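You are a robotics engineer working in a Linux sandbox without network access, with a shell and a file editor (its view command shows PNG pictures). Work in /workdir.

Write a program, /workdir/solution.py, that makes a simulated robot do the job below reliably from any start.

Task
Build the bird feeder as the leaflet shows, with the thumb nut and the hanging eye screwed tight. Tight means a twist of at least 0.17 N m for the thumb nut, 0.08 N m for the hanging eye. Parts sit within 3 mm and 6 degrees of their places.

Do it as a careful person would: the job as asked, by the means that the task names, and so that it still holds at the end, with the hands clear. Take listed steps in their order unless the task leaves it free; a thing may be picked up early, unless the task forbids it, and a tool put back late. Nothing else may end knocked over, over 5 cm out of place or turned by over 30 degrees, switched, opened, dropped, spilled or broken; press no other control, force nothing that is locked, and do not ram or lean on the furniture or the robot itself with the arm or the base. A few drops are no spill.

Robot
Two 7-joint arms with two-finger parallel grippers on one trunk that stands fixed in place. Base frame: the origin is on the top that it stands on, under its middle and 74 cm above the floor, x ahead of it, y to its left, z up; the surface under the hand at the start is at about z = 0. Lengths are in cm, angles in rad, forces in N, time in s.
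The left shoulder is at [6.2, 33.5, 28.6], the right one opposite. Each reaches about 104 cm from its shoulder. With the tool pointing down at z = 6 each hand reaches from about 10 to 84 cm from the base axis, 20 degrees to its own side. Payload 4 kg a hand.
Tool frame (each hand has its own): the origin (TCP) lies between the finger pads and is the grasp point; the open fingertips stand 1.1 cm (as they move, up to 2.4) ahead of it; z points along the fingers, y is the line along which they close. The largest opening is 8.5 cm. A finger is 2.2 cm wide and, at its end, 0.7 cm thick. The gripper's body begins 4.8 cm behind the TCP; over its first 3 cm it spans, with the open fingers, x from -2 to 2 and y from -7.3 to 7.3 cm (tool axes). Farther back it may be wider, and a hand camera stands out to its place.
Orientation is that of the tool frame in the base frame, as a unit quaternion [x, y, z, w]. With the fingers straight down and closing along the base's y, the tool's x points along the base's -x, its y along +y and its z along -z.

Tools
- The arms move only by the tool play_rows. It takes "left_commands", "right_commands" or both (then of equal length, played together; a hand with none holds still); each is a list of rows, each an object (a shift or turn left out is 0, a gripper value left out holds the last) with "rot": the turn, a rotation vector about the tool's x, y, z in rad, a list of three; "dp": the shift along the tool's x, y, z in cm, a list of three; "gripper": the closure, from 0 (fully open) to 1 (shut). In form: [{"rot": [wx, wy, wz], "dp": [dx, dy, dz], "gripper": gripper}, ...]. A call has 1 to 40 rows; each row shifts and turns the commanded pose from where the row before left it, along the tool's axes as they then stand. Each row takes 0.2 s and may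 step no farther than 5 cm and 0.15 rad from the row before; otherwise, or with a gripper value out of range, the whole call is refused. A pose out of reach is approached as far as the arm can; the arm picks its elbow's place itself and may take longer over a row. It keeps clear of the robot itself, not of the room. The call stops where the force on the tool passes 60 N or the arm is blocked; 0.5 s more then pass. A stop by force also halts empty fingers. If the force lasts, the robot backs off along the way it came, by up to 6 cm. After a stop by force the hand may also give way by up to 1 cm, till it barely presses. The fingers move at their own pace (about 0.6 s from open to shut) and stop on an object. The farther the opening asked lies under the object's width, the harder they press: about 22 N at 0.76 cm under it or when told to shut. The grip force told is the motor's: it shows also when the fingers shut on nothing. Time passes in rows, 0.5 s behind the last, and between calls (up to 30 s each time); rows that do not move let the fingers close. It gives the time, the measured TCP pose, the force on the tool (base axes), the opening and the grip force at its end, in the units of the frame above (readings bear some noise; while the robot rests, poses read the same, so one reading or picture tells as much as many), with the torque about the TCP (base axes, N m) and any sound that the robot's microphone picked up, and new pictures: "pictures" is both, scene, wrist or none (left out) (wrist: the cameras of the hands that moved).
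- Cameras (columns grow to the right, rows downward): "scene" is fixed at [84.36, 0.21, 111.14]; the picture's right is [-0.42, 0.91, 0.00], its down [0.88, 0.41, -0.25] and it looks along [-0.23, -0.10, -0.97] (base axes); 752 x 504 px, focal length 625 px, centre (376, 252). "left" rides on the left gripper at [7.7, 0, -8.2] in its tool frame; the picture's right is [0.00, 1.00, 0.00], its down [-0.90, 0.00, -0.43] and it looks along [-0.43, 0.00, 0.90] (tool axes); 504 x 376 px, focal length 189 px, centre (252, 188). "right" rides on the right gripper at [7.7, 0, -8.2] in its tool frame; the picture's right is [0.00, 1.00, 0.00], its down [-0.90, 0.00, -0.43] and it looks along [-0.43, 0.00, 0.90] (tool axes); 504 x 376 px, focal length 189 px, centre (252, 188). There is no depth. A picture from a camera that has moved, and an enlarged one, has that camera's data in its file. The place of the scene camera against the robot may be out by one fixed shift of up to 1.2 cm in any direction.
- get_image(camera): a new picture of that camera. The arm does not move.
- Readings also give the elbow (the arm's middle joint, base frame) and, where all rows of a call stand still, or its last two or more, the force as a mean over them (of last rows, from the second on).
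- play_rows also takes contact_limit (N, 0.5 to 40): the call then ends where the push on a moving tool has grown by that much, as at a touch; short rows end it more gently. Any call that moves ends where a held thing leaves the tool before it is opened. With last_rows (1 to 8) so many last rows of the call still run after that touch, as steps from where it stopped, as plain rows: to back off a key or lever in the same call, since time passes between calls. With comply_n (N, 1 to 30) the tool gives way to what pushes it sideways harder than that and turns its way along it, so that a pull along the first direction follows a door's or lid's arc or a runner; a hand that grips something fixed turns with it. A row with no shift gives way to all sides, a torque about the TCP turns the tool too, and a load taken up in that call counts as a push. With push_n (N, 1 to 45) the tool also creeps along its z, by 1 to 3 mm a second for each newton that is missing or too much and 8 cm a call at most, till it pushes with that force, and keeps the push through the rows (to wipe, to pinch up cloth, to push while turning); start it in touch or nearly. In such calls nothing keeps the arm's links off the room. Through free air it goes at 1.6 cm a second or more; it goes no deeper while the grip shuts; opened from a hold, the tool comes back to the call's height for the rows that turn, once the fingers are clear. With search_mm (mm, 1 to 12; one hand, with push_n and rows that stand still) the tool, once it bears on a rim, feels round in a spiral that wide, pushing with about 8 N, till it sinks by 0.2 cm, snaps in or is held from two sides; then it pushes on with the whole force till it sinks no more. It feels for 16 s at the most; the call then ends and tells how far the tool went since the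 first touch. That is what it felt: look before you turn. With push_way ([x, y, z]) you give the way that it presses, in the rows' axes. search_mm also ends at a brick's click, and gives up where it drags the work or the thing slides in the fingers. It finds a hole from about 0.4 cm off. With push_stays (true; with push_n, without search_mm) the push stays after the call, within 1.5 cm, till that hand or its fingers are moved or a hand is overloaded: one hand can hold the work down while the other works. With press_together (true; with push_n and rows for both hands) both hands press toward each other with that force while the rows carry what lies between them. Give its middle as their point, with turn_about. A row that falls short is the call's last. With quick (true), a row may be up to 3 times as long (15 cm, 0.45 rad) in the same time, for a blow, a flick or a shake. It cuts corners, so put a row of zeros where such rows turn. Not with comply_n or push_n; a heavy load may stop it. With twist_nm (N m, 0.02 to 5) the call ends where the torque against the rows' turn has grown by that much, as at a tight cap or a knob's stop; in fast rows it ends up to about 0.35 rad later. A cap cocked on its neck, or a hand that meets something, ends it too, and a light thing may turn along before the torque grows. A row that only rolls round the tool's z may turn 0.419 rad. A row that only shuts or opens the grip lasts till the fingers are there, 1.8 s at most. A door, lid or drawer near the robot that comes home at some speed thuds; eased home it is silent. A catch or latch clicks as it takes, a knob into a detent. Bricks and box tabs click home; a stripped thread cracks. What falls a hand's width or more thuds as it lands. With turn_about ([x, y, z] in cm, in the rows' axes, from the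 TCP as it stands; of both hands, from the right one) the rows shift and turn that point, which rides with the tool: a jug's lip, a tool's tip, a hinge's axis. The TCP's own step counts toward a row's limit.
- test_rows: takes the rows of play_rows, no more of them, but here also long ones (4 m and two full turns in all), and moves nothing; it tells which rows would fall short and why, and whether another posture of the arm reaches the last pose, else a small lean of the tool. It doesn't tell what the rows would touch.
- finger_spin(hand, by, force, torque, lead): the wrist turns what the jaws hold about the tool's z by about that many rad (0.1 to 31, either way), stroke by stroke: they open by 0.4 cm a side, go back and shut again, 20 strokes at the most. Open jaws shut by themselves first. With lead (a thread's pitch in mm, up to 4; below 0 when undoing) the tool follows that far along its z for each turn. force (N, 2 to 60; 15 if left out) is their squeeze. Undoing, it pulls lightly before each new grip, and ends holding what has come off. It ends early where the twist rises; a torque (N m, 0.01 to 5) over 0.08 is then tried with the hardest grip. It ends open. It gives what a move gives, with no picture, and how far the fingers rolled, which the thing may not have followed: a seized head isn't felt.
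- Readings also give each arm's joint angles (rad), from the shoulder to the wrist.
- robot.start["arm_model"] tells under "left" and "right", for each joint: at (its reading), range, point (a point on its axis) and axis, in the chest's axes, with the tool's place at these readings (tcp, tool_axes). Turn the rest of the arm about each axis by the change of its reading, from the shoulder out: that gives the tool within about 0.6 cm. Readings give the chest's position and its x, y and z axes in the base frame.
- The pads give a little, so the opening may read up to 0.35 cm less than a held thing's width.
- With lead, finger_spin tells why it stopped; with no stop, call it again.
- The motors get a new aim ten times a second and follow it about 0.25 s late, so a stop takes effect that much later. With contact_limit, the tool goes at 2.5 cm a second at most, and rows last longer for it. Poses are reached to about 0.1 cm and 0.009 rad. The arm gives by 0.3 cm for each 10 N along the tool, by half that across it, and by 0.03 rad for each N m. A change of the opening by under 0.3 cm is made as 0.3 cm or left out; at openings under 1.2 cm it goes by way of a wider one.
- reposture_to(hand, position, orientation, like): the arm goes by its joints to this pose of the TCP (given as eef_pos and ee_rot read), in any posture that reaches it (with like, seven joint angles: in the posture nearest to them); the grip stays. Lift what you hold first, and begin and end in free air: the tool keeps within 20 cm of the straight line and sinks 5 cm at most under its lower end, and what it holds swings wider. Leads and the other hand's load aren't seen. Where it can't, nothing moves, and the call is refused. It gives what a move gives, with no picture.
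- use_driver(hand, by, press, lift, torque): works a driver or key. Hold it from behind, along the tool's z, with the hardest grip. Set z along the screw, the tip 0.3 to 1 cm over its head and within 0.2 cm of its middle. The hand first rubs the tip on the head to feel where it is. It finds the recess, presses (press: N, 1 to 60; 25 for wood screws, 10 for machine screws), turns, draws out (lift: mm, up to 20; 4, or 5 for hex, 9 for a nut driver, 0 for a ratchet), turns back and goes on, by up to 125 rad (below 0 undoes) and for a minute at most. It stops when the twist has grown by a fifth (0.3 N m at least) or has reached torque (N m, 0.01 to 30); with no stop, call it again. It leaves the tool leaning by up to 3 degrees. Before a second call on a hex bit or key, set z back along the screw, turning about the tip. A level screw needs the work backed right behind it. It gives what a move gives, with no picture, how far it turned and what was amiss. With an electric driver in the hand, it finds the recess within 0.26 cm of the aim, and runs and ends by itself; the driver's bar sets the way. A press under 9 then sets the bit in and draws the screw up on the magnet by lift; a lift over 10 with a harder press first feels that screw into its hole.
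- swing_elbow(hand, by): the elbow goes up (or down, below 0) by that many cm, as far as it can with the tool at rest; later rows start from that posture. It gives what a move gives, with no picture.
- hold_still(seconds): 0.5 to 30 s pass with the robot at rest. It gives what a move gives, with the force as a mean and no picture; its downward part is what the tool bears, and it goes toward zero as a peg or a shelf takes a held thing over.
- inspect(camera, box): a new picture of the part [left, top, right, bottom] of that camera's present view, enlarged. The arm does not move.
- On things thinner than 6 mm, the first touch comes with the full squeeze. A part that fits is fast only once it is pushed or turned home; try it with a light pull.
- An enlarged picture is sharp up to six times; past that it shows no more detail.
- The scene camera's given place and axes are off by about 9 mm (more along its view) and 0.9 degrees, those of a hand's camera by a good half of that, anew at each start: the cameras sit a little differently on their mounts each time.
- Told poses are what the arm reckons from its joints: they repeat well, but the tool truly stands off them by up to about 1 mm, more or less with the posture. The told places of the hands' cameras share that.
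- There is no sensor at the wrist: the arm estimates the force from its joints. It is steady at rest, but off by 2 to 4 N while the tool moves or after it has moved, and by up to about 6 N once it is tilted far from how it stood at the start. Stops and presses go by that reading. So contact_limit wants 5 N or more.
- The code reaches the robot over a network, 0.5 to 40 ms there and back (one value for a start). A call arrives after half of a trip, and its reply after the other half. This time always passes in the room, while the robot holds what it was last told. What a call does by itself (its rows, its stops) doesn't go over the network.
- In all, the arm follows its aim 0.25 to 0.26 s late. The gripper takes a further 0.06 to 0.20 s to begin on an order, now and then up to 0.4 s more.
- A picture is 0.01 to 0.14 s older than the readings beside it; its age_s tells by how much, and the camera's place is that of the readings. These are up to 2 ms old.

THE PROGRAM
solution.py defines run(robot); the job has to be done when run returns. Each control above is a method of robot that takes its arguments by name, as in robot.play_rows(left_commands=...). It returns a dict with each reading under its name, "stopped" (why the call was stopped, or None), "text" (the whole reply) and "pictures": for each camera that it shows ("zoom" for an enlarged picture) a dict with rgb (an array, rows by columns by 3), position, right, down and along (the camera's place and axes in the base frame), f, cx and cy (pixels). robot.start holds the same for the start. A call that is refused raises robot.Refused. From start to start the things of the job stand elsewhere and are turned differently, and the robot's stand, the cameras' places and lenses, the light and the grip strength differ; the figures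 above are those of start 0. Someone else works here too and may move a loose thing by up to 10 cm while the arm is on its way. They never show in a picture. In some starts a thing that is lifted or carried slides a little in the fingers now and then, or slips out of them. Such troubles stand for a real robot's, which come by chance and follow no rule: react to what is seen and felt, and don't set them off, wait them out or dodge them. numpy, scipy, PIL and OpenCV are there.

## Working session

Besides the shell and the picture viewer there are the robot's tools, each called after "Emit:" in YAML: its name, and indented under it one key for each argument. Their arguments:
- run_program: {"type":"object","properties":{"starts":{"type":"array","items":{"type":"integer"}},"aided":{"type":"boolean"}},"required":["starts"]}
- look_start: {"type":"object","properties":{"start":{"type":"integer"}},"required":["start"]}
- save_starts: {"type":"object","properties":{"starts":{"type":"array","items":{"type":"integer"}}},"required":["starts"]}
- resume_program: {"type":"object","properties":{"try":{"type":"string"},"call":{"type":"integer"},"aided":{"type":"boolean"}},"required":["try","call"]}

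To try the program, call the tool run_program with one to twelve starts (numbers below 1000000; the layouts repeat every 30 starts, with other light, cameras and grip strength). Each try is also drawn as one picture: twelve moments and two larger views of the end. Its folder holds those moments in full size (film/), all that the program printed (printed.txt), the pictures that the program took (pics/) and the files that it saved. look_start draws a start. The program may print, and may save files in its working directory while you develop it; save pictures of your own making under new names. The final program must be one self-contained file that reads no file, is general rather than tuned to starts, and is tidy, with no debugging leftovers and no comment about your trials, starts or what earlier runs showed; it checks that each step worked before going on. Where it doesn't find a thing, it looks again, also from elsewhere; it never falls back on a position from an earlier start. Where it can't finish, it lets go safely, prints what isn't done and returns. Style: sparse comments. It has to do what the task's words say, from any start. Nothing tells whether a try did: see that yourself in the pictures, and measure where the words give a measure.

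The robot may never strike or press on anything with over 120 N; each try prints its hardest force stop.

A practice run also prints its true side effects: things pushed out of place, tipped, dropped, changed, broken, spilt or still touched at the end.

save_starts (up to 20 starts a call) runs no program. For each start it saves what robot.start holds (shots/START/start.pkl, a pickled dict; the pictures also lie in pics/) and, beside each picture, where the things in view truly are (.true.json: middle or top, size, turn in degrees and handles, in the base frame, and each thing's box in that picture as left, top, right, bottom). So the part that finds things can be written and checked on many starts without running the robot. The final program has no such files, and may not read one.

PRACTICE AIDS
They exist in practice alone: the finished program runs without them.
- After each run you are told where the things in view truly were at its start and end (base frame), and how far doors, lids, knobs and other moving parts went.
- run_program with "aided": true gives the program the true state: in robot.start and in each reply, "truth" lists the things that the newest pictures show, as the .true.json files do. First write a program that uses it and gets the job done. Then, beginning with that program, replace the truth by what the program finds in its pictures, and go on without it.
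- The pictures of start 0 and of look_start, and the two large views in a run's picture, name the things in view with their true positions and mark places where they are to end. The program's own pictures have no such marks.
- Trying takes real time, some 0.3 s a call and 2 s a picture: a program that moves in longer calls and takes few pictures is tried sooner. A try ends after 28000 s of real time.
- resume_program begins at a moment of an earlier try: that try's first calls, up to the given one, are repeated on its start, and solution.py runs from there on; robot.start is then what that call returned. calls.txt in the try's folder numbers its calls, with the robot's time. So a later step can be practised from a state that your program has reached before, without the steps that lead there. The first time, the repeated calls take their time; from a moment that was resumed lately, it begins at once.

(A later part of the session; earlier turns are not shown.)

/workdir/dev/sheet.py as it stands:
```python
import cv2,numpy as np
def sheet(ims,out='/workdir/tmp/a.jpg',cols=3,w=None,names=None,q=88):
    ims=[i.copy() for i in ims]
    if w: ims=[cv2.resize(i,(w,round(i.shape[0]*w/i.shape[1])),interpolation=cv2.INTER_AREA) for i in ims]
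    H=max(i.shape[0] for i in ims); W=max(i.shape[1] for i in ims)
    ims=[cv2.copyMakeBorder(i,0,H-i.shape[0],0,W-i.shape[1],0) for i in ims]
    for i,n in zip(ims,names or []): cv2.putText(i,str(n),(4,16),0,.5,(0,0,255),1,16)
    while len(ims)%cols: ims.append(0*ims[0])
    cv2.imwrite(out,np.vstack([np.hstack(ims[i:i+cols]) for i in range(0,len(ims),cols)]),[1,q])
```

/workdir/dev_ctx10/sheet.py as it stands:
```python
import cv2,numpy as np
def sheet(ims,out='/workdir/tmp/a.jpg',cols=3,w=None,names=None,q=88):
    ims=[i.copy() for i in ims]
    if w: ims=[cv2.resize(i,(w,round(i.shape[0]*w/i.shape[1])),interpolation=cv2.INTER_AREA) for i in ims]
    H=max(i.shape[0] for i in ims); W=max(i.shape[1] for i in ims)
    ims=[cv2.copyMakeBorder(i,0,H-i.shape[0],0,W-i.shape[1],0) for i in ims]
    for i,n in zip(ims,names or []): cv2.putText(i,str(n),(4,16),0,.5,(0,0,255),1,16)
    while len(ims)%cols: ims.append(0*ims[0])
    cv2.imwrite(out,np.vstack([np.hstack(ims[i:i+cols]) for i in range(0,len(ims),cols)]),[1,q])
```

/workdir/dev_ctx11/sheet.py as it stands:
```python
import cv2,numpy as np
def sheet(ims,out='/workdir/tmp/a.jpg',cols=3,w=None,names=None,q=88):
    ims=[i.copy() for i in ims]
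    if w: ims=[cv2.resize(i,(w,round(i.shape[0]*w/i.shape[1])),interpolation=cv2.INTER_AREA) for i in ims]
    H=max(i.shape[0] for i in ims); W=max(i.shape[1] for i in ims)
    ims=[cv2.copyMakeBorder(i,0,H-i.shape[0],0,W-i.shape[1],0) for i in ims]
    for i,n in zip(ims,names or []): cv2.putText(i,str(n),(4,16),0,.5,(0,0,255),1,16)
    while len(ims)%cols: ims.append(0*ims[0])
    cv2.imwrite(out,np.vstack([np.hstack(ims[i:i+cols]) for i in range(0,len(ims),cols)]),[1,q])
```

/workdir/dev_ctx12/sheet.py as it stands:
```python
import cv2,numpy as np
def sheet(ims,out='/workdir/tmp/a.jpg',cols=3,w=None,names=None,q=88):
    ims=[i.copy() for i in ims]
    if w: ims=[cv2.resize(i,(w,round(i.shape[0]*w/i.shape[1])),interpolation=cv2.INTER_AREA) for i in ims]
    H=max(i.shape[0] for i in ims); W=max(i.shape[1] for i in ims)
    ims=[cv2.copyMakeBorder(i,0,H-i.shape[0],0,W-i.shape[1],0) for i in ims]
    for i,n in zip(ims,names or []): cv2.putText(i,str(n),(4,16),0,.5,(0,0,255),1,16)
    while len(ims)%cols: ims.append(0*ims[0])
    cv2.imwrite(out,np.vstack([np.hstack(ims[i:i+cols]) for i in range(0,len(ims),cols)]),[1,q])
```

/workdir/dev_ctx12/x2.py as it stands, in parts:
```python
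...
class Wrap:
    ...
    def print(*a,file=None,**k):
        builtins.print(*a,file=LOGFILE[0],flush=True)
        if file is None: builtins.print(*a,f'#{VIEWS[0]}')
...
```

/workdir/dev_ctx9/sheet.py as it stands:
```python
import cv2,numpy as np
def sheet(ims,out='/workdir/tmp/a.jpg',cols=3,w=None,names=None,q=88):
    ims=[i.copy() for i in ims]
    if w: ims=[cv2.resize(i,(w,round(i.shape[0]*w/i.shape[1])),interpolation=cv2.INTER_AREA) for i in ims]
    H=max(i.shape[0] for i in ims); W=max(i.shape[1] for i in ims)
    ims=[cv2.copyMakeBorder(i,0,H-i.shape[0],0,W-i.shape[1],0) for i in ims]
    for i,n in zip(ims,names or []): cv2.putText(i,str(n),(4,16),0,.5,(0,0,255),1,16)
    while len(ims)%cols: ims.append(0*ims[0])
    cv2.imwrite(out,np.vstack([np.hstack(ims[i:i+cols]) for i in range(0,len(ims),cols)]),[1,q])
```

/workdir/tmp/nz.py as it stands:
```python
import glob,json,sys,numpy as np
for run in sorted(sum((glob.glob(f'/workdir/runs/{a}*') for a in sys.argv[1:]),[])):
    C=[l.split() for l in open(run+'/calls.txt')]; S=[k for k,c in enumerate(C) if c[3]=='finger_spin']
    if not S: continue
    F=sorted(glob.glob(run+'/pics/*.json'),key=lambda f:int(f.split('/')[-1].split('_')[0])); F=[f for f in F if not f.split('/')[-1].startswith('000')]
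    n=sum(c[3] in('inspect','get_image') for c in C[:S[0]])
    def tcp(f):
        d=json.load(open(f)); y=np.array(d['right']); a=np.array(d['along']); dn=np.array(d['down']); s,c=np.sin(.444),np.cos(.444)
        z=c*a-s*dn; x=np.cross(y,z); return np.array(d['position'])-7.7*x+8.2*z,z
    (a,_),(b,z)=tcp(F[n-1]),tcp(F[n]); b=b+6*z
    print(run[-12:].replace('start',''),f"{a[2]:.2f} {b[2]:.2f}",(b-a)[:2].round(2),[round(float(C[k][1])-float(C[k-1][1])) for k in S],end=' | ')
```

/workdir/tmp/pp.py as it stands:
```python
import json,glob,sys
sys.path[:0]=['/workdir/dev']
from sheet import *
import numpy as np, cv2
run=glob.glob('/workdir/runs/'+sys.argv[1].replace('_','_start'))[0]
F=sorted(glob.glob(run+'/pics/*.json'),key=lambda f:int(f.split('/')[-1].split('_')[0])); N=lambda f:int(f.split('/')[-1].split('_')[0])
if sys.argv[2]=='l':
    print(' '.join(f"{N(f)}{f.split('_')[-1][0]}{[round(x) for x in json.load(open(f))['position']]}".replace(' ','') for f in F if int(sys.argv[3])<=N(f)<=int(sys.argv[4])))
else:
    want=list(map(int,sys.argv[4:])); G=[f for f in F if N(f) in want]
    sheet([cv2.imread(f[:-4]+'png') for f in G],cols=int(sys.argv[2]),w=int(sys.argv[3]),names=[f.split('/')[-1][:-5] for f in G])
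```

Emit:
run_program:
  starts: [550,551,552,553,554,555,556,557,558,559]

```text
start 550: the program ran to its end; ended at 979 s after 626 calls; force stops 0; side effects: none; picture: runs/057_start550/film.png
truly, at the start (base frame, cm): feeder base middle [46.8, -12.1, 11.3], turned -176.0 degrees; perch middle [68.4, 0.1, 2.3], turned -99.0 degrees; perch middle [84.1, -11.6, 2.3], turned -98.0 degrees; perch middle [57.5, 10.8, 2.3], turned 113.0 degrees; perch middle [53.5, -29.6, 2.3], turned -43.0 degrees; seed cone middle [41.3, 22.5, 1.4], turned -72.0 degrees; port ring middle [45.0, 11.3, 1.6], turned -62.0 degrees; seed tube middle [30.6, 22.6, 2.8], turned 29.0 degrees; port ring middle [56.7, 1.8, 1.6], turned -50.0 degrees; seed tube middle [29.7, 5.8, 2.8], turned 172.0 degrees; feeder roof middle [74.0, -36.1, 2.3], turned -128.0 degrees; thumb nut middle [22.9, 0.5, 0.8], turned 64.0 degrees; hanging eye middle [77.5, -18.2, 0.8], turned 58.0 degrees; leaflet middle [39.4, -42.6, 13.3], turned 140.0 degrees; perch holder middle [64.3, -20.5, 1.1], turned 135.0 degrees
truly, at the end (base frame, cm): feeder base middle [46.8, -12.1, 11.3], turned -176.0 degrees; perch middle [50.9, -7.4, 3.1], turned 139.0 degrees; perch middle [42.1, -8.1, 3.1], turned -131.0 degrees; perch middle [42.7, -16.8, 3.1], turned 139.0 degrees; perch middle [51.5, -16.2, 3.1], turned -131.0 degrees; seed cone middle [46.8, -12.2, 2.9], turned -84.0 degrees; port ring middle [46.8, -12.1, 9.7], turned -87.0 degrees; seed tube middle [46.8, -12.1, 6.0], turned 18.0 degrees; port ring middle [46.8, -12.1, 2.4], turned -85.0 degrees; seed tube middle [46.8, -12.2, 13.3], turned 131.0 degrees; feeder roof middle [46.8, -12.2, 17.7], turned -109.0 degrees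; thumb nut middle [46.8, -12.1, 20.7], turned 33.0 degrees; hanging eye middle [46.8, -12.1, 23.8], turned -11.0 degrees; leaflet middle [39.4, -42.6, 13.3], turned 140.0 degrees
The feeder is built.

start 551: the program ran to its end; ended at 1091 s after 740 calls; force stops 0; side effects: none; picture: runs/057_start551/film.png
truly, at the start (base frame, cm): feeder base middle [44.0, 2.9, 11.3], turned 129.0 degrees; perch middle [75.7, -8.3, 2.3], turned 38.0 degrees; perch middle [46.8, 18.4, 2.3], turned 48.0 degrees; perch middle [69.5, -4.7, 2.3], turned -66.0 degrees; perch middle [24.6, -5.1, 2.3], turned 55.0 degrees; seed cone middle [55.5, -4.3, 1.4], turned -42.0 degrees; port ring middle [41.7, 21.8, 1.6], turned -48.0 degrees; seed tube middle [14.0, 22.4, 2.8], turned 124.0 degrees; port ring middle [32.0, 12.7, 1.6], turned 99.0 degrees; seed tube middle [33.2, 26.5, 2.8], turned 131.0 degrees; feeder roof middle [72.6, -23.3, 2.3], turned 51.0 degrees; thumb nut middle [22.1, 14.3, 0.8], turned -85.0 degrees; hanging eye middle [48.8, -25.5, 0.8], turned 15.0 degrees; perch holder middle [57.3, -13.4, 1.1], turned 135.0 degrees; leaflet middle [39.2, -44.2, 13.3], turned 127.0 degrees
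truly, at the end (base frame, cm): feeder base middle [43.9, 3.0, 11.3], turned 129.0 degrees; perch middle [43.2, -3.2, 3.1], turned 174.0 degrees; perch middle [44.6, 9.1, 3.1], turned 174.0 degrees; perch middle [37.7, 3.7, 3.1], turned -96.0 degrees; perch middle [50.1, 2.2, 3.1], turned 84.0 degrees; seed cone middle [44.0, 2.9, 2.9], turned -37.0 degrees; port ring middle [43.9, 3.0, 2.4], turned -51.0 degrees; seed tube middle [43.9, 3.0, 13.3], turned 88.0 degrees; port ring middle [43.9, 2.9, 9.7], turned -141.0 degrees; seed tube middle [43.9, 2.9, 6.0], turned 108.0 degrees; feeder roof middle [44.0, 3.0, 17.7], turned 61.0 degrees; thumb nut middle [43.9, 3.0, 20.7], turned -96.0 degrees; hanging eye middle [43.9, 3.0, 23.8], turned 69.0 degrees; leaflet middle [39.2, -44.2, 13.3], turned 127.0 degrees
Setback: the ring does not go in.
Setback: the roof slipped out of the fingers.
Setback: the roof slipped out of the fingers.
Setback: no way to take the roof is free.
The feeder is built.

start 552: the program ran to its end; ended at 1016 s after 724 calls; force stops 0; side effects: none; picture: runs/057_start552/film.png
truly, at the start (base frame, cm): feeder base middle [48.7, -11.7, 11.3], turned 89.0 degrees; perch middle [68.9, 4.5, 2.3], turned -162.0 degrees; perch middle [82.2, -16.2, 2.3], turned 170.0 degrees; perch middle [62.9, 9.5, 2.3], turned 148.0 degrees; perch middle [65.3, -30.4, 2.3], turned -109.0 degrees; seed cone middle [13.7, -1.0, 1.4], turned 28.0 degrees; port ring middle [48.1, 15.4, 1.6], turned -111.0 degrees; seed tube middle [24.8, -14.2, 2.8], turned 26.0 degrees; port ring middle [31.3, 8.9, 1.6], turned 12.0 degrees; seed tube middle [42.7, 7.7, 2.8], turned 70.0 degrees; feeder roof middle [81.3, -37.4, 2.3],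 turned 174.0 degrees; thumb nut middle [39.1, 22.7, 0.8], turned -38.0 degrees; hanging eye middle [75.7, -22.2, 0.8], turned 175.0 degrees; leaflet middle [48.0, -47.1, 13.3], turned 129.0 degrees; perch holder middle [64.3, -20.5, 1.1], turned 135.0 degrees
truly, at the end (base frame, cm): feeder base middle [48.8, -11.7, 11.3], turned 86.0 degrees; perch middle [52.9, -16.4, 3.1], turned -140.0 degrees; perch middle [53.5, -7.6, 3.1], turned 132.0 degrees; perch middle [44.1, -15.8, 3.1], turned 131.0 degrees; perch middle [44.7, -7.0, 3.1], turned -139.0 degrees; seed cone middle [48.8, -11.7, 2.9], turned -79.0 degrees; port ring middle [48.8, -11.7, 9.7], turned -4.0 degrees; seed tube middle [48.8, -11.7, 6.0], turned 66.0 degrees; port ring middle [48.7, -11.7, 2.4], turned 86.0 degrees; seed tube middle [48.8, -11.7, 13.3], turned 7.0 degrees; feeder roof middle [48.7, -11.7, 17.7], turned 152.0 degrees; thumb nut middle [48.8, -11.7, 20.7], turned -65.0 degrees; hanging eye middle [48.8, -11.7, 23.8], turned -109.0 degrees
Setback: the ring catches on the way down.
Setback: the roof is not where it was.
The feeder is built.

start 553: the program ran to its end; ended at 963 s after 671 calls; force stops 0; side effects: none; picture: runs/057_start553/film.png
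truly, at the start (base frame, cm): feeder base middle [46.9, -4.9, 11.3], turned -92.0 degrees; perch middle [50.6, -31.7, 2.3], turned 19.0 degrees; perch middle [75.9, -9.5, 2.3], turned -66.0 degrees; perch middle [68.7, -14.1, 3.5], turned -152.0 degrees; perch middle [37.3, -23.8, 2.3], turned -75.0 degrees; seed cone middle [23.1, 6.3, 1.4], turned 96.0 degrees; port ring middle [38.4, 15.3, 1.6], turned -49.0 degrees; seed tube middle [11.0, -5.0, 2.8], turned -22.0 degrees; port ring middle [31.4, 23.8, 1.6], turned 118.0 degrees; seed tube middle [30.8, -17.8, 2.8], turned 93.0 degrees; feeder roof middle [79.5, -32.6, 2.3], turned -59.0 degrees; thumb nut middle [31.2, 6.9, 0.8], turned -36.0 degrees; hanging eye middle [43.1, -31.9, 0.8], turned -47.0 degrees; leaflet middle [38.4, -50.6, 13.3], turned 145.0 degrees; perch holder middle [62.6, -18.8, 1.1], turned 115.0 degrees
truly, at the end (base frame, cm): feeder base middle [46.9, -4.9, 11.3], turned -92.0 degrees; perch middle [51.1, -9.5, 3.1], turned -137.0 degrees; perch middle [42.7, -0.4, 3.1], turned -138.0 degrees; perch middle [42.3, -9.1, 3.1], turned -48.0 degrees; perch middle [51.4, -0.7, 3.1], turned -45.0 degrees; seed cone middle [46.9, -4.9, 2.9], turned 50.0 degrees; port ring middle [46.8, -4.8, 9.7], turned -92.0 degrees; seed tube middle [46.8, -4.9, 6.0], turned 66.0 degrees; port ring middle [46.8, -4.9, 2.4], turned 89.0 degrees; feeder roof middle [46.8, -4.9, 17.7], turned -40.0 degrees; thumb nut middle [46.9, -4.9, 20.7], turned -59.0 degrees; hanging eye middle [46.9, -4.9, 23.8], turned -152.0 degrees; leaflet middle [38.4, -50.6, 13.3], turned 145.0 degrees
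Setback: the ring is not where it was.
The feeder is built.

start 554: the program ran to its end; ended at 1048 s after 719 calls; force stops 0; side effects: none; picture: runs/057_start554/film.png
truly, at the start (base frame, cm): feeder base middle [50.3, -1.8, 11.3], turned -62.0 degrees; perch middle [35.7, -20.0, 2.3], turned -73.0 degrees; perch middle [81.0, -22.8, 2.3], turned 170.0 degrees; perch middle [70.1, -31.7, 2.3], turned 121.0 degrees; perch middle [61.7, -26.9, 2.3], turned -133.0 degrees; seed cone middle [35.6, 22.9, 1.4], turned 2.0 degrees; port ring middle [40.8, 12.0, 1.6], turned 143.0 degrees; seed tube middle [31.4, 10.2, 2.8], turned 42.0 degrees; port ring middle [25.7, -12.5, 1.6], turned 114.0 degrees; seed tube middle [20.5, 6.9, 2.8], turned 76.0 degrees; feeder roof middle [61.3, -42.5, 2.3], turned -131.0 degrees; thumb nut middle [12.7, -2.3, 0.8], turned 73.0 degrees; hanging eye middle [42.0, -30.0, 0.8], turned 144.0 degrees; leaflet middle [31.9, -49.0, 13.3], turned 148.0 degrees; perch holder middle [57.3, -20.5, 1.1], turned 135.0 degrees
truly, at the end (base frame, cm): feeder base middle [50.4, -1.6, 11.3], turned -66.0 degrees; perch middle [52.7, 4.2, 3.1], turned 159.0 degrees; perch middle [44.6, 0.7, 3.1], turned 69.0 degrees; perch middle [48.1, -7.3, 3.1], turned 158.0 degrees; perch middle [56.2, -3.8, 3.1], turned 69.0 degrees; seed cone middle [50.4, -1.5, 2.9], turned -14.0 degrees; port ring middle [50.3, -1.4, 9.7], turned 114.0 degrees; seed tube middle [50.3, -1.5, 6.0], turned 31.0 degrees; port ring middle [50.4, -1.6, 2.4], turned -156.0 degrees; seed tube middle [50.4, -1.4, 13.3], turned -6.0 degrees; feeder roof middle [50.4, -1.5, 17.7], turned -138.0 degrees; thumb nut middle [50.4, -1.6, 20.7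], turned 37.0 degrees; hanging eye middle [50.4, -1.6, 23.8], turned 69.0 degrees; leaflet middle [31.9, -49.0, 13.3], turned 148.0 degrees
Setback: the cone is not where it was.
The feeder is built.

start 555: the program ran to its end; ended at 1691 s after 984 calls; force stops 0; side effects: feeder eye on the floor; picture: runs/057_start555/film.png
truly, at the start (base frame, cm): feeder base middle [48.6, 1.5, 11.3], turned 9.0 degrees; perch middle [38.0, -13.3, 2.3], turned 72.0 degrees; perch middle [44.1, -27.4, 2.3], turned -161.0 degrees; perch middle [73.0, -8.3, 2.3], turned 110.0 degrees; perch middle [64.9, -2.5, 2.3], turned 64.0 degrees; seed cone middle [28.2, 21.9, 1.4], turned -79.0 degrees; port ring middle [14.0, 20.7, 1.6], turned -145.0 degrees; seed tube middle [39.1, 16.5, 2.8], turned -25.0 degrees; port ring middle [22.4, 15.1, 1.6], turned -15.0 degrees; seed tube middle [29.0, 4.9, 2.8], turned 130.0 degrees; feeder roof middle [72.6, -34.6, 2.3], turned -83.0 degrees; thumb nut middle [25.5, -2.2, 0.8], turned 60.0 degrees; hanging eye middle [62.6, -20.0, 0.8], turned -106.0 degrees; perch holder middle [53.7, -17.0, 1.1], turned 135.0 degrees; leaflet middle [36.0, -46.8, 13.3], turned 129.0 degrees
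truly, at the end (base frame, cm): feeder base middle [48.6, 1.5, 11.3], turned 9.0 degrees; perch middle [52.2, 6.5, 3.1], turned -35.0 degrees; perch middle [53.6, -2.2, 3.1], turned -126.0 degrees; perch middle [43.5, 5.2, 3.1], turned 54.0 degrees; perch middle [44.9, -3.5, 3.1], turned 144.0 degrees; seed cone middle [48.6, 1.5, 2.9], turned -24.0 degrees; port ring middle [48.5, 1.6, 9.7], turned 9.0 degrees; seed tube middle [48.5, 1.6, 13.3], turned -31.0 degrees; port ring middle [48.6, 1.6, 2.4], turned -171.0 degrees; seed tube middle [48.5, 1.6, 6.0], turned 28.0 degrees; feeder roof middle [48.5, 1.5, 17.7], turned -89.0 degrees; thumb nut middle [48.6, 1.5, 20.7], turned 33.0 degrees; leaflet middle [36.0, -46.8, 13.3], turned 129.0 degrees
Setback: the ring catches on the way down.
Setback: the ring slipped out of the fingers.
Setback: the ring slipped out of the fingers.
Setback: the eye slipped out of the fingers.
Setback: not found: eye.
Setback: not found: eye.
Setback: not found: eye.
Stopped: not found: eye. Not done: eye

start 556: the program ran to its end; ended at 1169 s after 828 calls; force stops 0; side effects: none; picture: runs/057_start556/film.png
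truly, at the start (base frame, cm): feeder base middle [36.1, 8.2, 11.3], turned 24.0 degrees; perch middle [63.7, 25.2, 2.3], turned -46.0 degrees; perch middle [25.8, 35.4, 2.3], turned -129.0 degrees; perch middle [65.0, 13.9, 2.3], turned -94.0 degrees; perch middle [55.6, 33.0, 2.3], turned 113.0 degrees; seed cone middle [23.9, 25.1, 1.4], turned -80.0 degrees; port ring middle [19.2, 9.0, 1.6], turned -22.0 degrees; seed tube middle [13.9, -2.1, 2.8], turned 82.0 degrees; port ring middle [14.6, 23.0, 1.6], turned 120.0 degrees; seed tube middle [3.0, 12.1, 2.8], turned -117.0 degrees; feeder roof middle [75.8, 11.4, 2.3], turned 171.0 degrees; thumb nut middle [14.4, 34.6, 0.8], turned -97.0 degrees; hanging eye middle [47.6, 31.3, 0.8], turned -113.0 degrees; leaflet middle [51.6, -21.6, 13.3], turned -172.0 degrees; perch holder middle [55.0, 16.0, 1.1], turned 180.0 degrees
truly, at the end (base frame, cm): feeder base middle [36.2, 8.2, 11.3], turned 24.0 degrees; perch middle [38.4, 14.0, 3.1], turned 159.0 degrees; perch middle [34.0, 2.4, 3.1], turned 159.0 degrees; perch middle [30.4, 10.5, 3.1], turned -110.0 degrees; perch middle [42.0, 6.0, 3.1], turned 69.0 degrees; seed cone middle [36.2, 8.2, 2.9], turned -101.0 degrees; port ring middle [36.2, 8.2, 2.4], turned -157.0 degrees; seed tube middle [36.3, 8.2, 6.0], turned -13.0 degrees; port ring middle [36.3, 8.2, 9.7], turned 114.0 degrees; feeder roof middle [36.2, 8.2, 17.7], turned 90.0 degrees; thumb nut middle [36.2, 8.2, 20.7], turned -81.0 degrees; hanging eye middle [36.2, 8.2, 23.8], turned 144.0 degrees
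Setback: the perch slipped out of the fingers.
Setback: the perch slipped out of the fingers.
The feeder is built.

start 557: the program ran to its end; ended at 1028 s after 661 calls; force stops 0; side effects: none; picture: runs/057_start557/film.png
truly, at the start (base frame, cm): feeder base middle [38.9, 4.5, 11.3], turned 133.0 degrees; perch middle [74.6, -11.4, 2.3], turned -46.0 degrees; perch middle [50.4, 22.8, 2.3], turned 74.0 degrees; perch middle [72.2, -16.1, 2.3], turned -178.0 degrees; perch middle [41.2, -12.0, 2.3], turned -18.0 degrees; seed cone middle [50.8, 12.9, 1.4], turned -142.0 degrees; port ring middle [34.6, 34.7, 1.6], turned 43.0 degrees; seed tube middle [44.0, 18.6, 2.8], turned -79.0 degrees; port ring middle [32.4, 25.9, 1.6], turned -134.0 degrees; seed tube middle [26.2, 13.4, 2.8], turned -30.0 degrees; feeder roof middle [62.4, -30.0, 2.3], turned 127.0 degrees; thumb nut middle [24.7, 23.6, 0.8], turned -75.0 degrees; hanging eye middle [63.0, -13.4, 0.8], turned -45.0 degrees; leaflet middle [32.2, -31.9, 13.3], turned 137.0 degrees; perch holder middle [53.7, -9.9, 1.1], turned 135.0 degrees
truly, at the end (base frame, cm): feeder base middle [38.8, 4.4, 11.3], turned 131.0 degrees; perch middle [32.6, 4.8, 3.1], turned -94.0 degrees; perch middle [38.4, -1.9, 3.1], turned -4.0 degrees; perch middle [39.2, 10.6, 3.1], turned 176.0 degrees; perch middle [45.0, 3.9, 3.1], turned -93.0 degrees; seed cone middle [38.7, 4.4, 2.9], turned -176.0 degrees; port ring middle [38.8, 4.3, 9.7], turned -49.0 degrees; seed tube middle [38.8, 4.3, 6.0], turned -83.0 degrees; port ring middle [38.8, 4.4, 2.4], turned 41.0 degrees; seed tube middle [38.8, 4.3, 13.3], turned -80.0 degrees; feeder roof middle [38.7, 4.3, 17.7], turned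 139.0 degrees; thumb nut middle [38.8, 4.4, 20.7], turned -116.0 degrees; hanging eye middle [38.8, 4.4, 23.8], turned 177.0 degrees
The feeder is built.

start 558: the program ran to its end; ended at 852 s after 617 calls; force stops 0; side effects: none; picture: runs/057_start558/film.png
truly, at the start (base frame, cm): feeder base middle [55.4, 19.8, 11.3], turned -112.0 degrees; perch middle [35.3, -1.0, 2.3], turned 35.0 degrees; perch middle [48.3, -12.8, 2.3], turned 161.0 degrees; perch middle [54.8, -6.8, 2.3], turned 103.0 degrees; perch middle [51.9, -22.7, 2.3], turned -156.0 degrees; seed cone middle [63.5, 52.4, 1.4], turned -112.0 degrees; port ring middle [43.2, 41.6, 1.6], turned -151.0 degrees; seed tube middle [37.7, 28.6, 2.8], turned -96.0 degrees; port ring middle [31.0, 57.1, 1.6], turned -79.0 degrees; seed tube middle [55.0, 42.5, 2.8], turned -83.0 degrees; feeder roof middle [38.1, -17.6, 2.3], turned -82.0 degrees; thumb nut middle [59.6, 33.9, 0.8], turned -28.0 degrees; hanging eye middle [59.9, -12.5, 0.8], turned -82.0 degrees; leaflet middle [19.0, 4.3, 13.3], turned 89.0 degrees; perch holder middle [47.1, 2.9, 1.1], turned 92.0 degrees
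truly, at the end (base frame, cm): feeder base middle [55.4, 19.7, 11.3], turned -112.0 degrees; perch middle [57.8, 14.0, 3.1], turned 22.0 degrees; perch middle [61.1, 22.1, 3.1], turned 113.0 degrees; perch middle [49.6, 17.3, 3.1], turned 113.0 degrees; perch middle [53.0, 25.5, 3.1], turned -157.0 degrees; seed cone middle [55.4, 19.8, 2.9], turned -150.0 degrees; port ring middle [55.4, 19.8, 9.7], turned -112.0 degrees; seed tube middle [55.4, 19.8, 6.0], turned -28.0 degrees; port ring middle [55.4, 19.7, 2.4], turned -23.0 degrees; seed tube middle [55.5, 19.7, 13.3], turned -91.0 degrees; feeder roof middle [55.4, 19.8, 17.7], turned -89.0 degrees; thumb nut middle [55.4, 19.7, 20.7], turned -35.0 degrees; hanging eye middle [55.4, 19.7, 23.8], turned 37.0 degrees
The feeder is built.

start 559: the program ran to its end; ended at 910 s after 665 calls; force stops 0; side effects: none; picture: runs/057_start559/film.png
truly, at the start (base frame, cm): feeder base middle [51.6, -9.1, 11.3], turned 136.0 degrees; perch middle [73.1, -22.2, 2.3], turned -120.0 degrees; perch middle [72.9, -8.7, 2.3], turned -180.0 degrees; perch middle [41.1, -17.2, 2.3], turned -18.0 degrees; perch middle [65.1, 1.8, 2.3], turned 27.0 degrees; seed cone middle [17.5, 11.6, 1.4], turned 154.0 degrees; port ring middle [36.1, 4.7, 1.6], turned -156.0 degrees; seed tube middle [22.0, 4.5, 2.8], turned 1.0 degrees; port ring middle [42.6, 18.8, 1.6], turned 39.0 degrees; seed tube middle [55.9, 9.8, 2.8], turned 171.0 degrees; feeder roof middle [79.5, -34.3, 2.3], turned -139.0 degrees; thumb nut middle [31.5, 27.7, 0.8], turned 94.0 degrees; hanging eye middle [82.0, -19.3, 0.8], turned -19.0 degrees; leaflet middle [51.2, -48.2, 13.3], turned 136.0 degrees; perch holder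 middle [64.3, -20.5, 1.1], turned 135.0 degrees
truly, at the end (base frame, cm): feeder base middle [51.7, -9.1, 11.3], turned 136.0 degrees; perch middle [51.8, -15.3, 3.1], turned 0.0 degrees; perch middle [51.6, -2.9, 3.1], turned 180.0 degrees; perch middle [57.9, -9.0, 3.1], turned -89.0 degrees; perch middle [45.5, -9.2, 3.1], turned 91.0 degrees; seed cone middle [51.6, -9.1, 2.9], turned -114.0 degrees; port ring middle [51.7, -9.0, 9.7], turned -135.0 degrees; seed tube middle [51.7, -9.1, 6.0], turned -75.0 degrees; port ring middle [51.7, -9.1, 2.4], turned 136.0 degrees; seed tube middle [51.7, -9.0, 13.3], turned 156.0 degrees; feeder roof middle [51.7, -9.1, 17.7], turned -141.0 degrees; thumb nut middle [51.7, -9.1, 20.7], turned 72.0 degrees; hanging eye middle [51.7, -9.1, 23.8], turned -149.0 degrees
The feeder is built.
```

```bash
cd /workdir && for b in 041 042 043 044 045 048 050 057; do echo -n "$b: "; cat runs/${b}_*/printed.txt | grep -c "catches\|does not go in"; done | tr '\n' ' '; echo; python3 tmp/nz.py 057; echo; python3 tmp/pp.py 057_555 l 690 790; echo; python3 tmp/pp.py 057_552 l 300 470 | tr ' ' '\n' | grep -v "s\[" | tr '\n' ' '
```

```text
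041: 0 042: 0 043: 0 044: 0 045: 0 048: 0 050: 0 057: 3 
057_550 23.24 22.86 [-0.04  0.03] [48, 61, 37, 11] | 057_551 23.40 22.95 [-0.3  -0.08] [50, 11] | 057_552 23.53 22.92 [-0.26 -0.14] [12, 11] | 057_553 23.67 23.00 [-0.12 -0.35] [50, 64, 11] | 057_554 23.58 23.03 [-0.32  0.1 ] [11, 11] | 057_555 23.49 23.03 [-0.13 -0.33] [49, 59, 33, 11] | 057_556 23.59 23.04 [-0.27 -0.27] [12, 11] | 057_557 23.80 22.96 [ 0.31 -0.16] [49, 58, 62, 11] | 057_558 23.61 23.03 [ 0.28 -0.02] [12, 11] | 057_559 23.54 22.99 [-0.33  0.05] [11, 11] | 
691z[51,-16,4] 693z[51,-17,11] 699s[72,-4,111] 700z[72,-4,111] 709s[72,-4,111] 712r[54,11,40] 713z[54,10,40] 714z[54,10,40] 717z[69,-14,40] 720z[46,6,40] 723z[40,-24,40] 726z[57,-18,40] 729z[36,5,40] 733z[30,-23,40] 736r[50,11,40] 737z[50,11,40] 740z[60,-13,48] 743z[50,10,40] 746z[47,-20,40] 750z[64,-20,40] 753z[43,3,40] 756z[34,-26,40] 759r[67,1,40] 760z[67,1,40] 765l[48,20,40] 766z[48,20,40] 767z[48,20,40] 768z[48,20,40] 769z[48,20,40] 770z[48,20,40] 771z[48,20,40] 772z[48,20,40] 775l[30,1,40] 776z[30,1,41] 778z[30,1,40] 783r[48,-17,40] 784z[48,-17,40] 787r[10,24,48] 788z[10,24,48] 789z[10,24,48] 790z[10,24,48]

300z[51,-1,36] 301z[51,-1,36] 303z[51,-1,31] 304z[51,-1,31] 313l[40,3,15] 315z[40,3,15] 321l[40,3,15] 326l[22,-8,13] 328z[22,-8,13] 331z[22,-8,6] 333z[22,-8,6] 335z[22,-8,13] 338z[38,-15,36] 339z[38,-15,36] 341z[38,-14,31] 342z[38,-14,31] 351z[38,-14,7] 355z[34,-15,12] 357z[34,-15,17] 367l[35,-8,12] 369z[35,-8,12] 372z[35,-8,5] 374z[35,-8,5] 376z[35,-8,12] 379z[52,0,35] 380z[52,0,35] 382z[52,0,30] 383z[52,0,30] 392z[52,0,9] 396z[53,4,13] 398z[53,4,16] 403l[49,27,13] 405z[49,27,13] 408z[49,27,6] 410z[49,27,6] 412z[49,27,13] 419z[37,-15,36] 420z[37,-15,36] 422z[37,-15,31] 423z[37,-15,31] 429z[37,-15,14] 433z[34,-16,19] 435z[34,-16,24] 440l[37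,-2,14] 442z[37,-2,14] 445z[37,-2,7] 447z[37,-2,7] 449z[37,-2,14] 452z[37,-12,36] 453z[37,-12,36] 455z[37,-12,32] 456z[37,-12,32] 462z[37,-12,17] 466z[34,-12,22] 469z[34,-12,25] 
```

```bash
cd /workdir && python3 tmp/pp.py 057_552 l 262 299; python3 tmp/pp.py 057_555 l 280 400 | tr ' ' '\n' | grep -v "s\[\|111\]" | tr '\n' ' '; echo; python3 tmp/pp.py 057_551 l 280 460 | tr ' ' '\n' | grep -v "s\[" | tr '\n' ' '; echo; python3 tmp/pp.py 057_555 l 660 693; python3 tmp/pp.py 057_552 4 380 300 303 304 313
```

```text
262z[37,-12,27] 266z[37,-12,8] 270z[33,-12,12] 271s[92,21,109] 281l[51,27,13] 282s[92,21,109] 283z[51,27,13] 284s[92,21,109] 288l[28,-2,13] 289s[92,21,109] 290z[28,-2,13] 293z[31,-2,6] 295z[31,-2,6] 297z[31,-2,13]
283z[58,14,12] 288l[33,12,13] 291z[33,12,13] 297l[32,10,13] 300z[32,10,13] 303z[32,10,6] 305z[32,10,6] 307z[32,10,13] 310z[50,13,36] 311z[50,13,36] 313z[50,13,31] 314z[50,13,31] 327l[25,-15,14] 331z[25,-15,15] 337l[25,-15,14] 344l[17,10,13] 346z[17,10,13] 352l[39,-1,13] 355z[39,-1,13] 358z[39,-1,6] 360z[39,-1,6] 377l[23,-16,13] 380z[23,-16,13] 386l[23,-10,13] 389z[23,-10,13] 392z[23,-10,6] 394z[23,-10,6] 
282z[35,10,36] 283z[35,10,36] 285z[35,10,31] 286z[35,10,31] 294z[35,10,8] 301z[35,9,9] 305r[19,13,14] 307z[19,13,14] 313r[20,13,16] 318r[50,14,13] 320z[50,14,13] 329r[30,22,13] 331z[30,22,13] 334z[30,22,6] 336z[30,22,6] 338z[30,22,13] 341z[33,4,36] 342z[33,4,36] 344z[33,4,31] 345z[32,4,31] 354z[33,4,8] 358z[29,5,13] 360z[29,5,18] 369r[41,18,12] 371z[41,18,12] 374z[41,18,5] 376z[41,18,5] 378z[41,18,12] 381z[48,-8,35] 382z[48,-8,35] 384z[48,-8,30] 385z[48,-8,30] 392z[48,-8,9] 396z[50,-11,13] 398z[50,-11,15] 407r[25,14,13] 409z[25,14,13] 412z[25,14,6] 414z[25,14,6] 416z[25,14,13] 419z[49,-7,36] 420z[49,-7,36] 422z[49,-7,31] 423z[49,-7,31] 430z[48,-8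,14] 434z[50,-11,19] 436z[50,-11,24] 441r[24,17,14] 443z[24,17,14] 446z[24,16,7] 448z[24,16,7] 450z[24,16,14] 453z[49,-8,36] 454z[49,-7,36] 456z[49,-7,32] 457z[49,-7,32] 
678z[56,3,37] 679z[56,3,37] 680s[72,-4,111] 684r[51,-17,11] 685s[72,-4,111] 686z[51,-17,11] 689z[51,-16,4] 691z[51,-16,4] 693z[51,-17,11]
```

View /workdir/tmp/a.jpg

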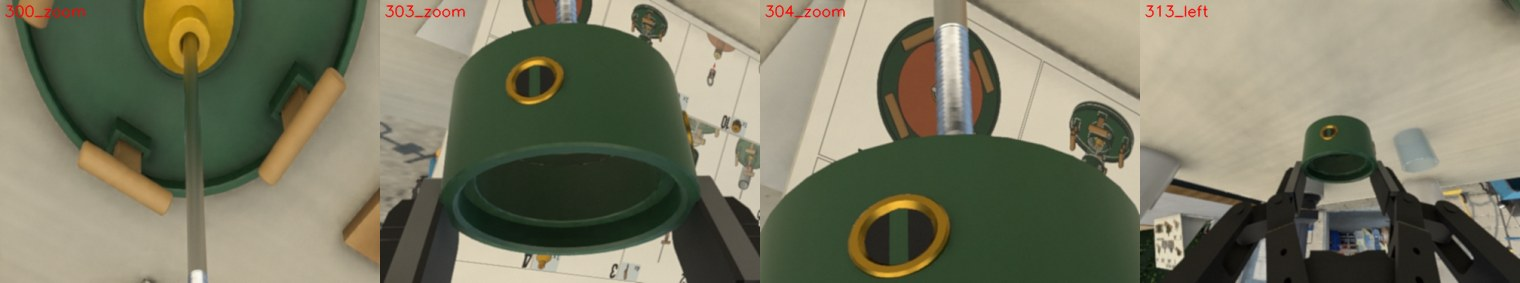

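```bash
cd /workdir && python3 tmp/pp.py 057_552 4 330 293 295 297 303 && cp tmp/a.jpg tmp/r1.jpg && python3 tmp/pp.py 057_551 4 330 279 285 294 301 && cp tmp/a.jpg tmp/r2.jpg && python3 tmp/pp.py 057_555 4 330 307 313 691 693 && python3 -c "
import cv2,numpy as np
cv2.imwrite('tmp/a.jpg',np.vstack([cv2.imread(f'tmp/{n}.jpg') for n in ('r1','r2','a')]))"; python3 - <<'E'
for s,n in (('552',304),('555',314),('555',693)):
    import glob
    run=f'/workdir/runs/057_start{s}'; C=[l.split() for l in open(run+'/calls.txt')]
    F=sorted(int(f.split('/')[-1].split('_')[0]) for f in glob.glob(run+'/pics/*.json')); F=[f for f in F if f]
    k=[i for i,c in enumerate(C) if c[3] in('inspect','get_image')][F.index(n)]
    print(s,n,[(c[0],c[3][:4],round(float(c[1])-float(b[1]),1)) for b,c in zip(C[k:k+9],C[k+1:k+10])])
E
```

```text
552 304 [('276', 'play', 1.6), ('277', 'play', 1.1), ('278', 'play', 6.8), ('279', 'play', 1.2), ('280', 'play', 4.7), ('281', 'test', 0.3), ('282', 'play', 2.5), ('283', 'get_', 0.0), ('284', 'get_', 0.1)]
555 314 [('285', 'play', 1.5), ('286', 'play', 1.1), ('287', 'play', 6.8), ('288', 'play', 1.0), ('289', 'play', 4.7), ('290', 'repo', 4.2), ('291', 'repo', 3.6), ('292', 'repo', 3.7), ('293', 'test', 0.1)]
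555 693 [('654', 'test', 0.7), ('655', 'play', 1.2), ('656', 'repo', 5.4), ('657', 'repo', 2.8), ('658', 'repo', 1.9), ('659', 'get_', 0.0), ('660', 'insp', 1.5), ('661', 'test', 0.8), ('662', 'play', 1.3)]
```

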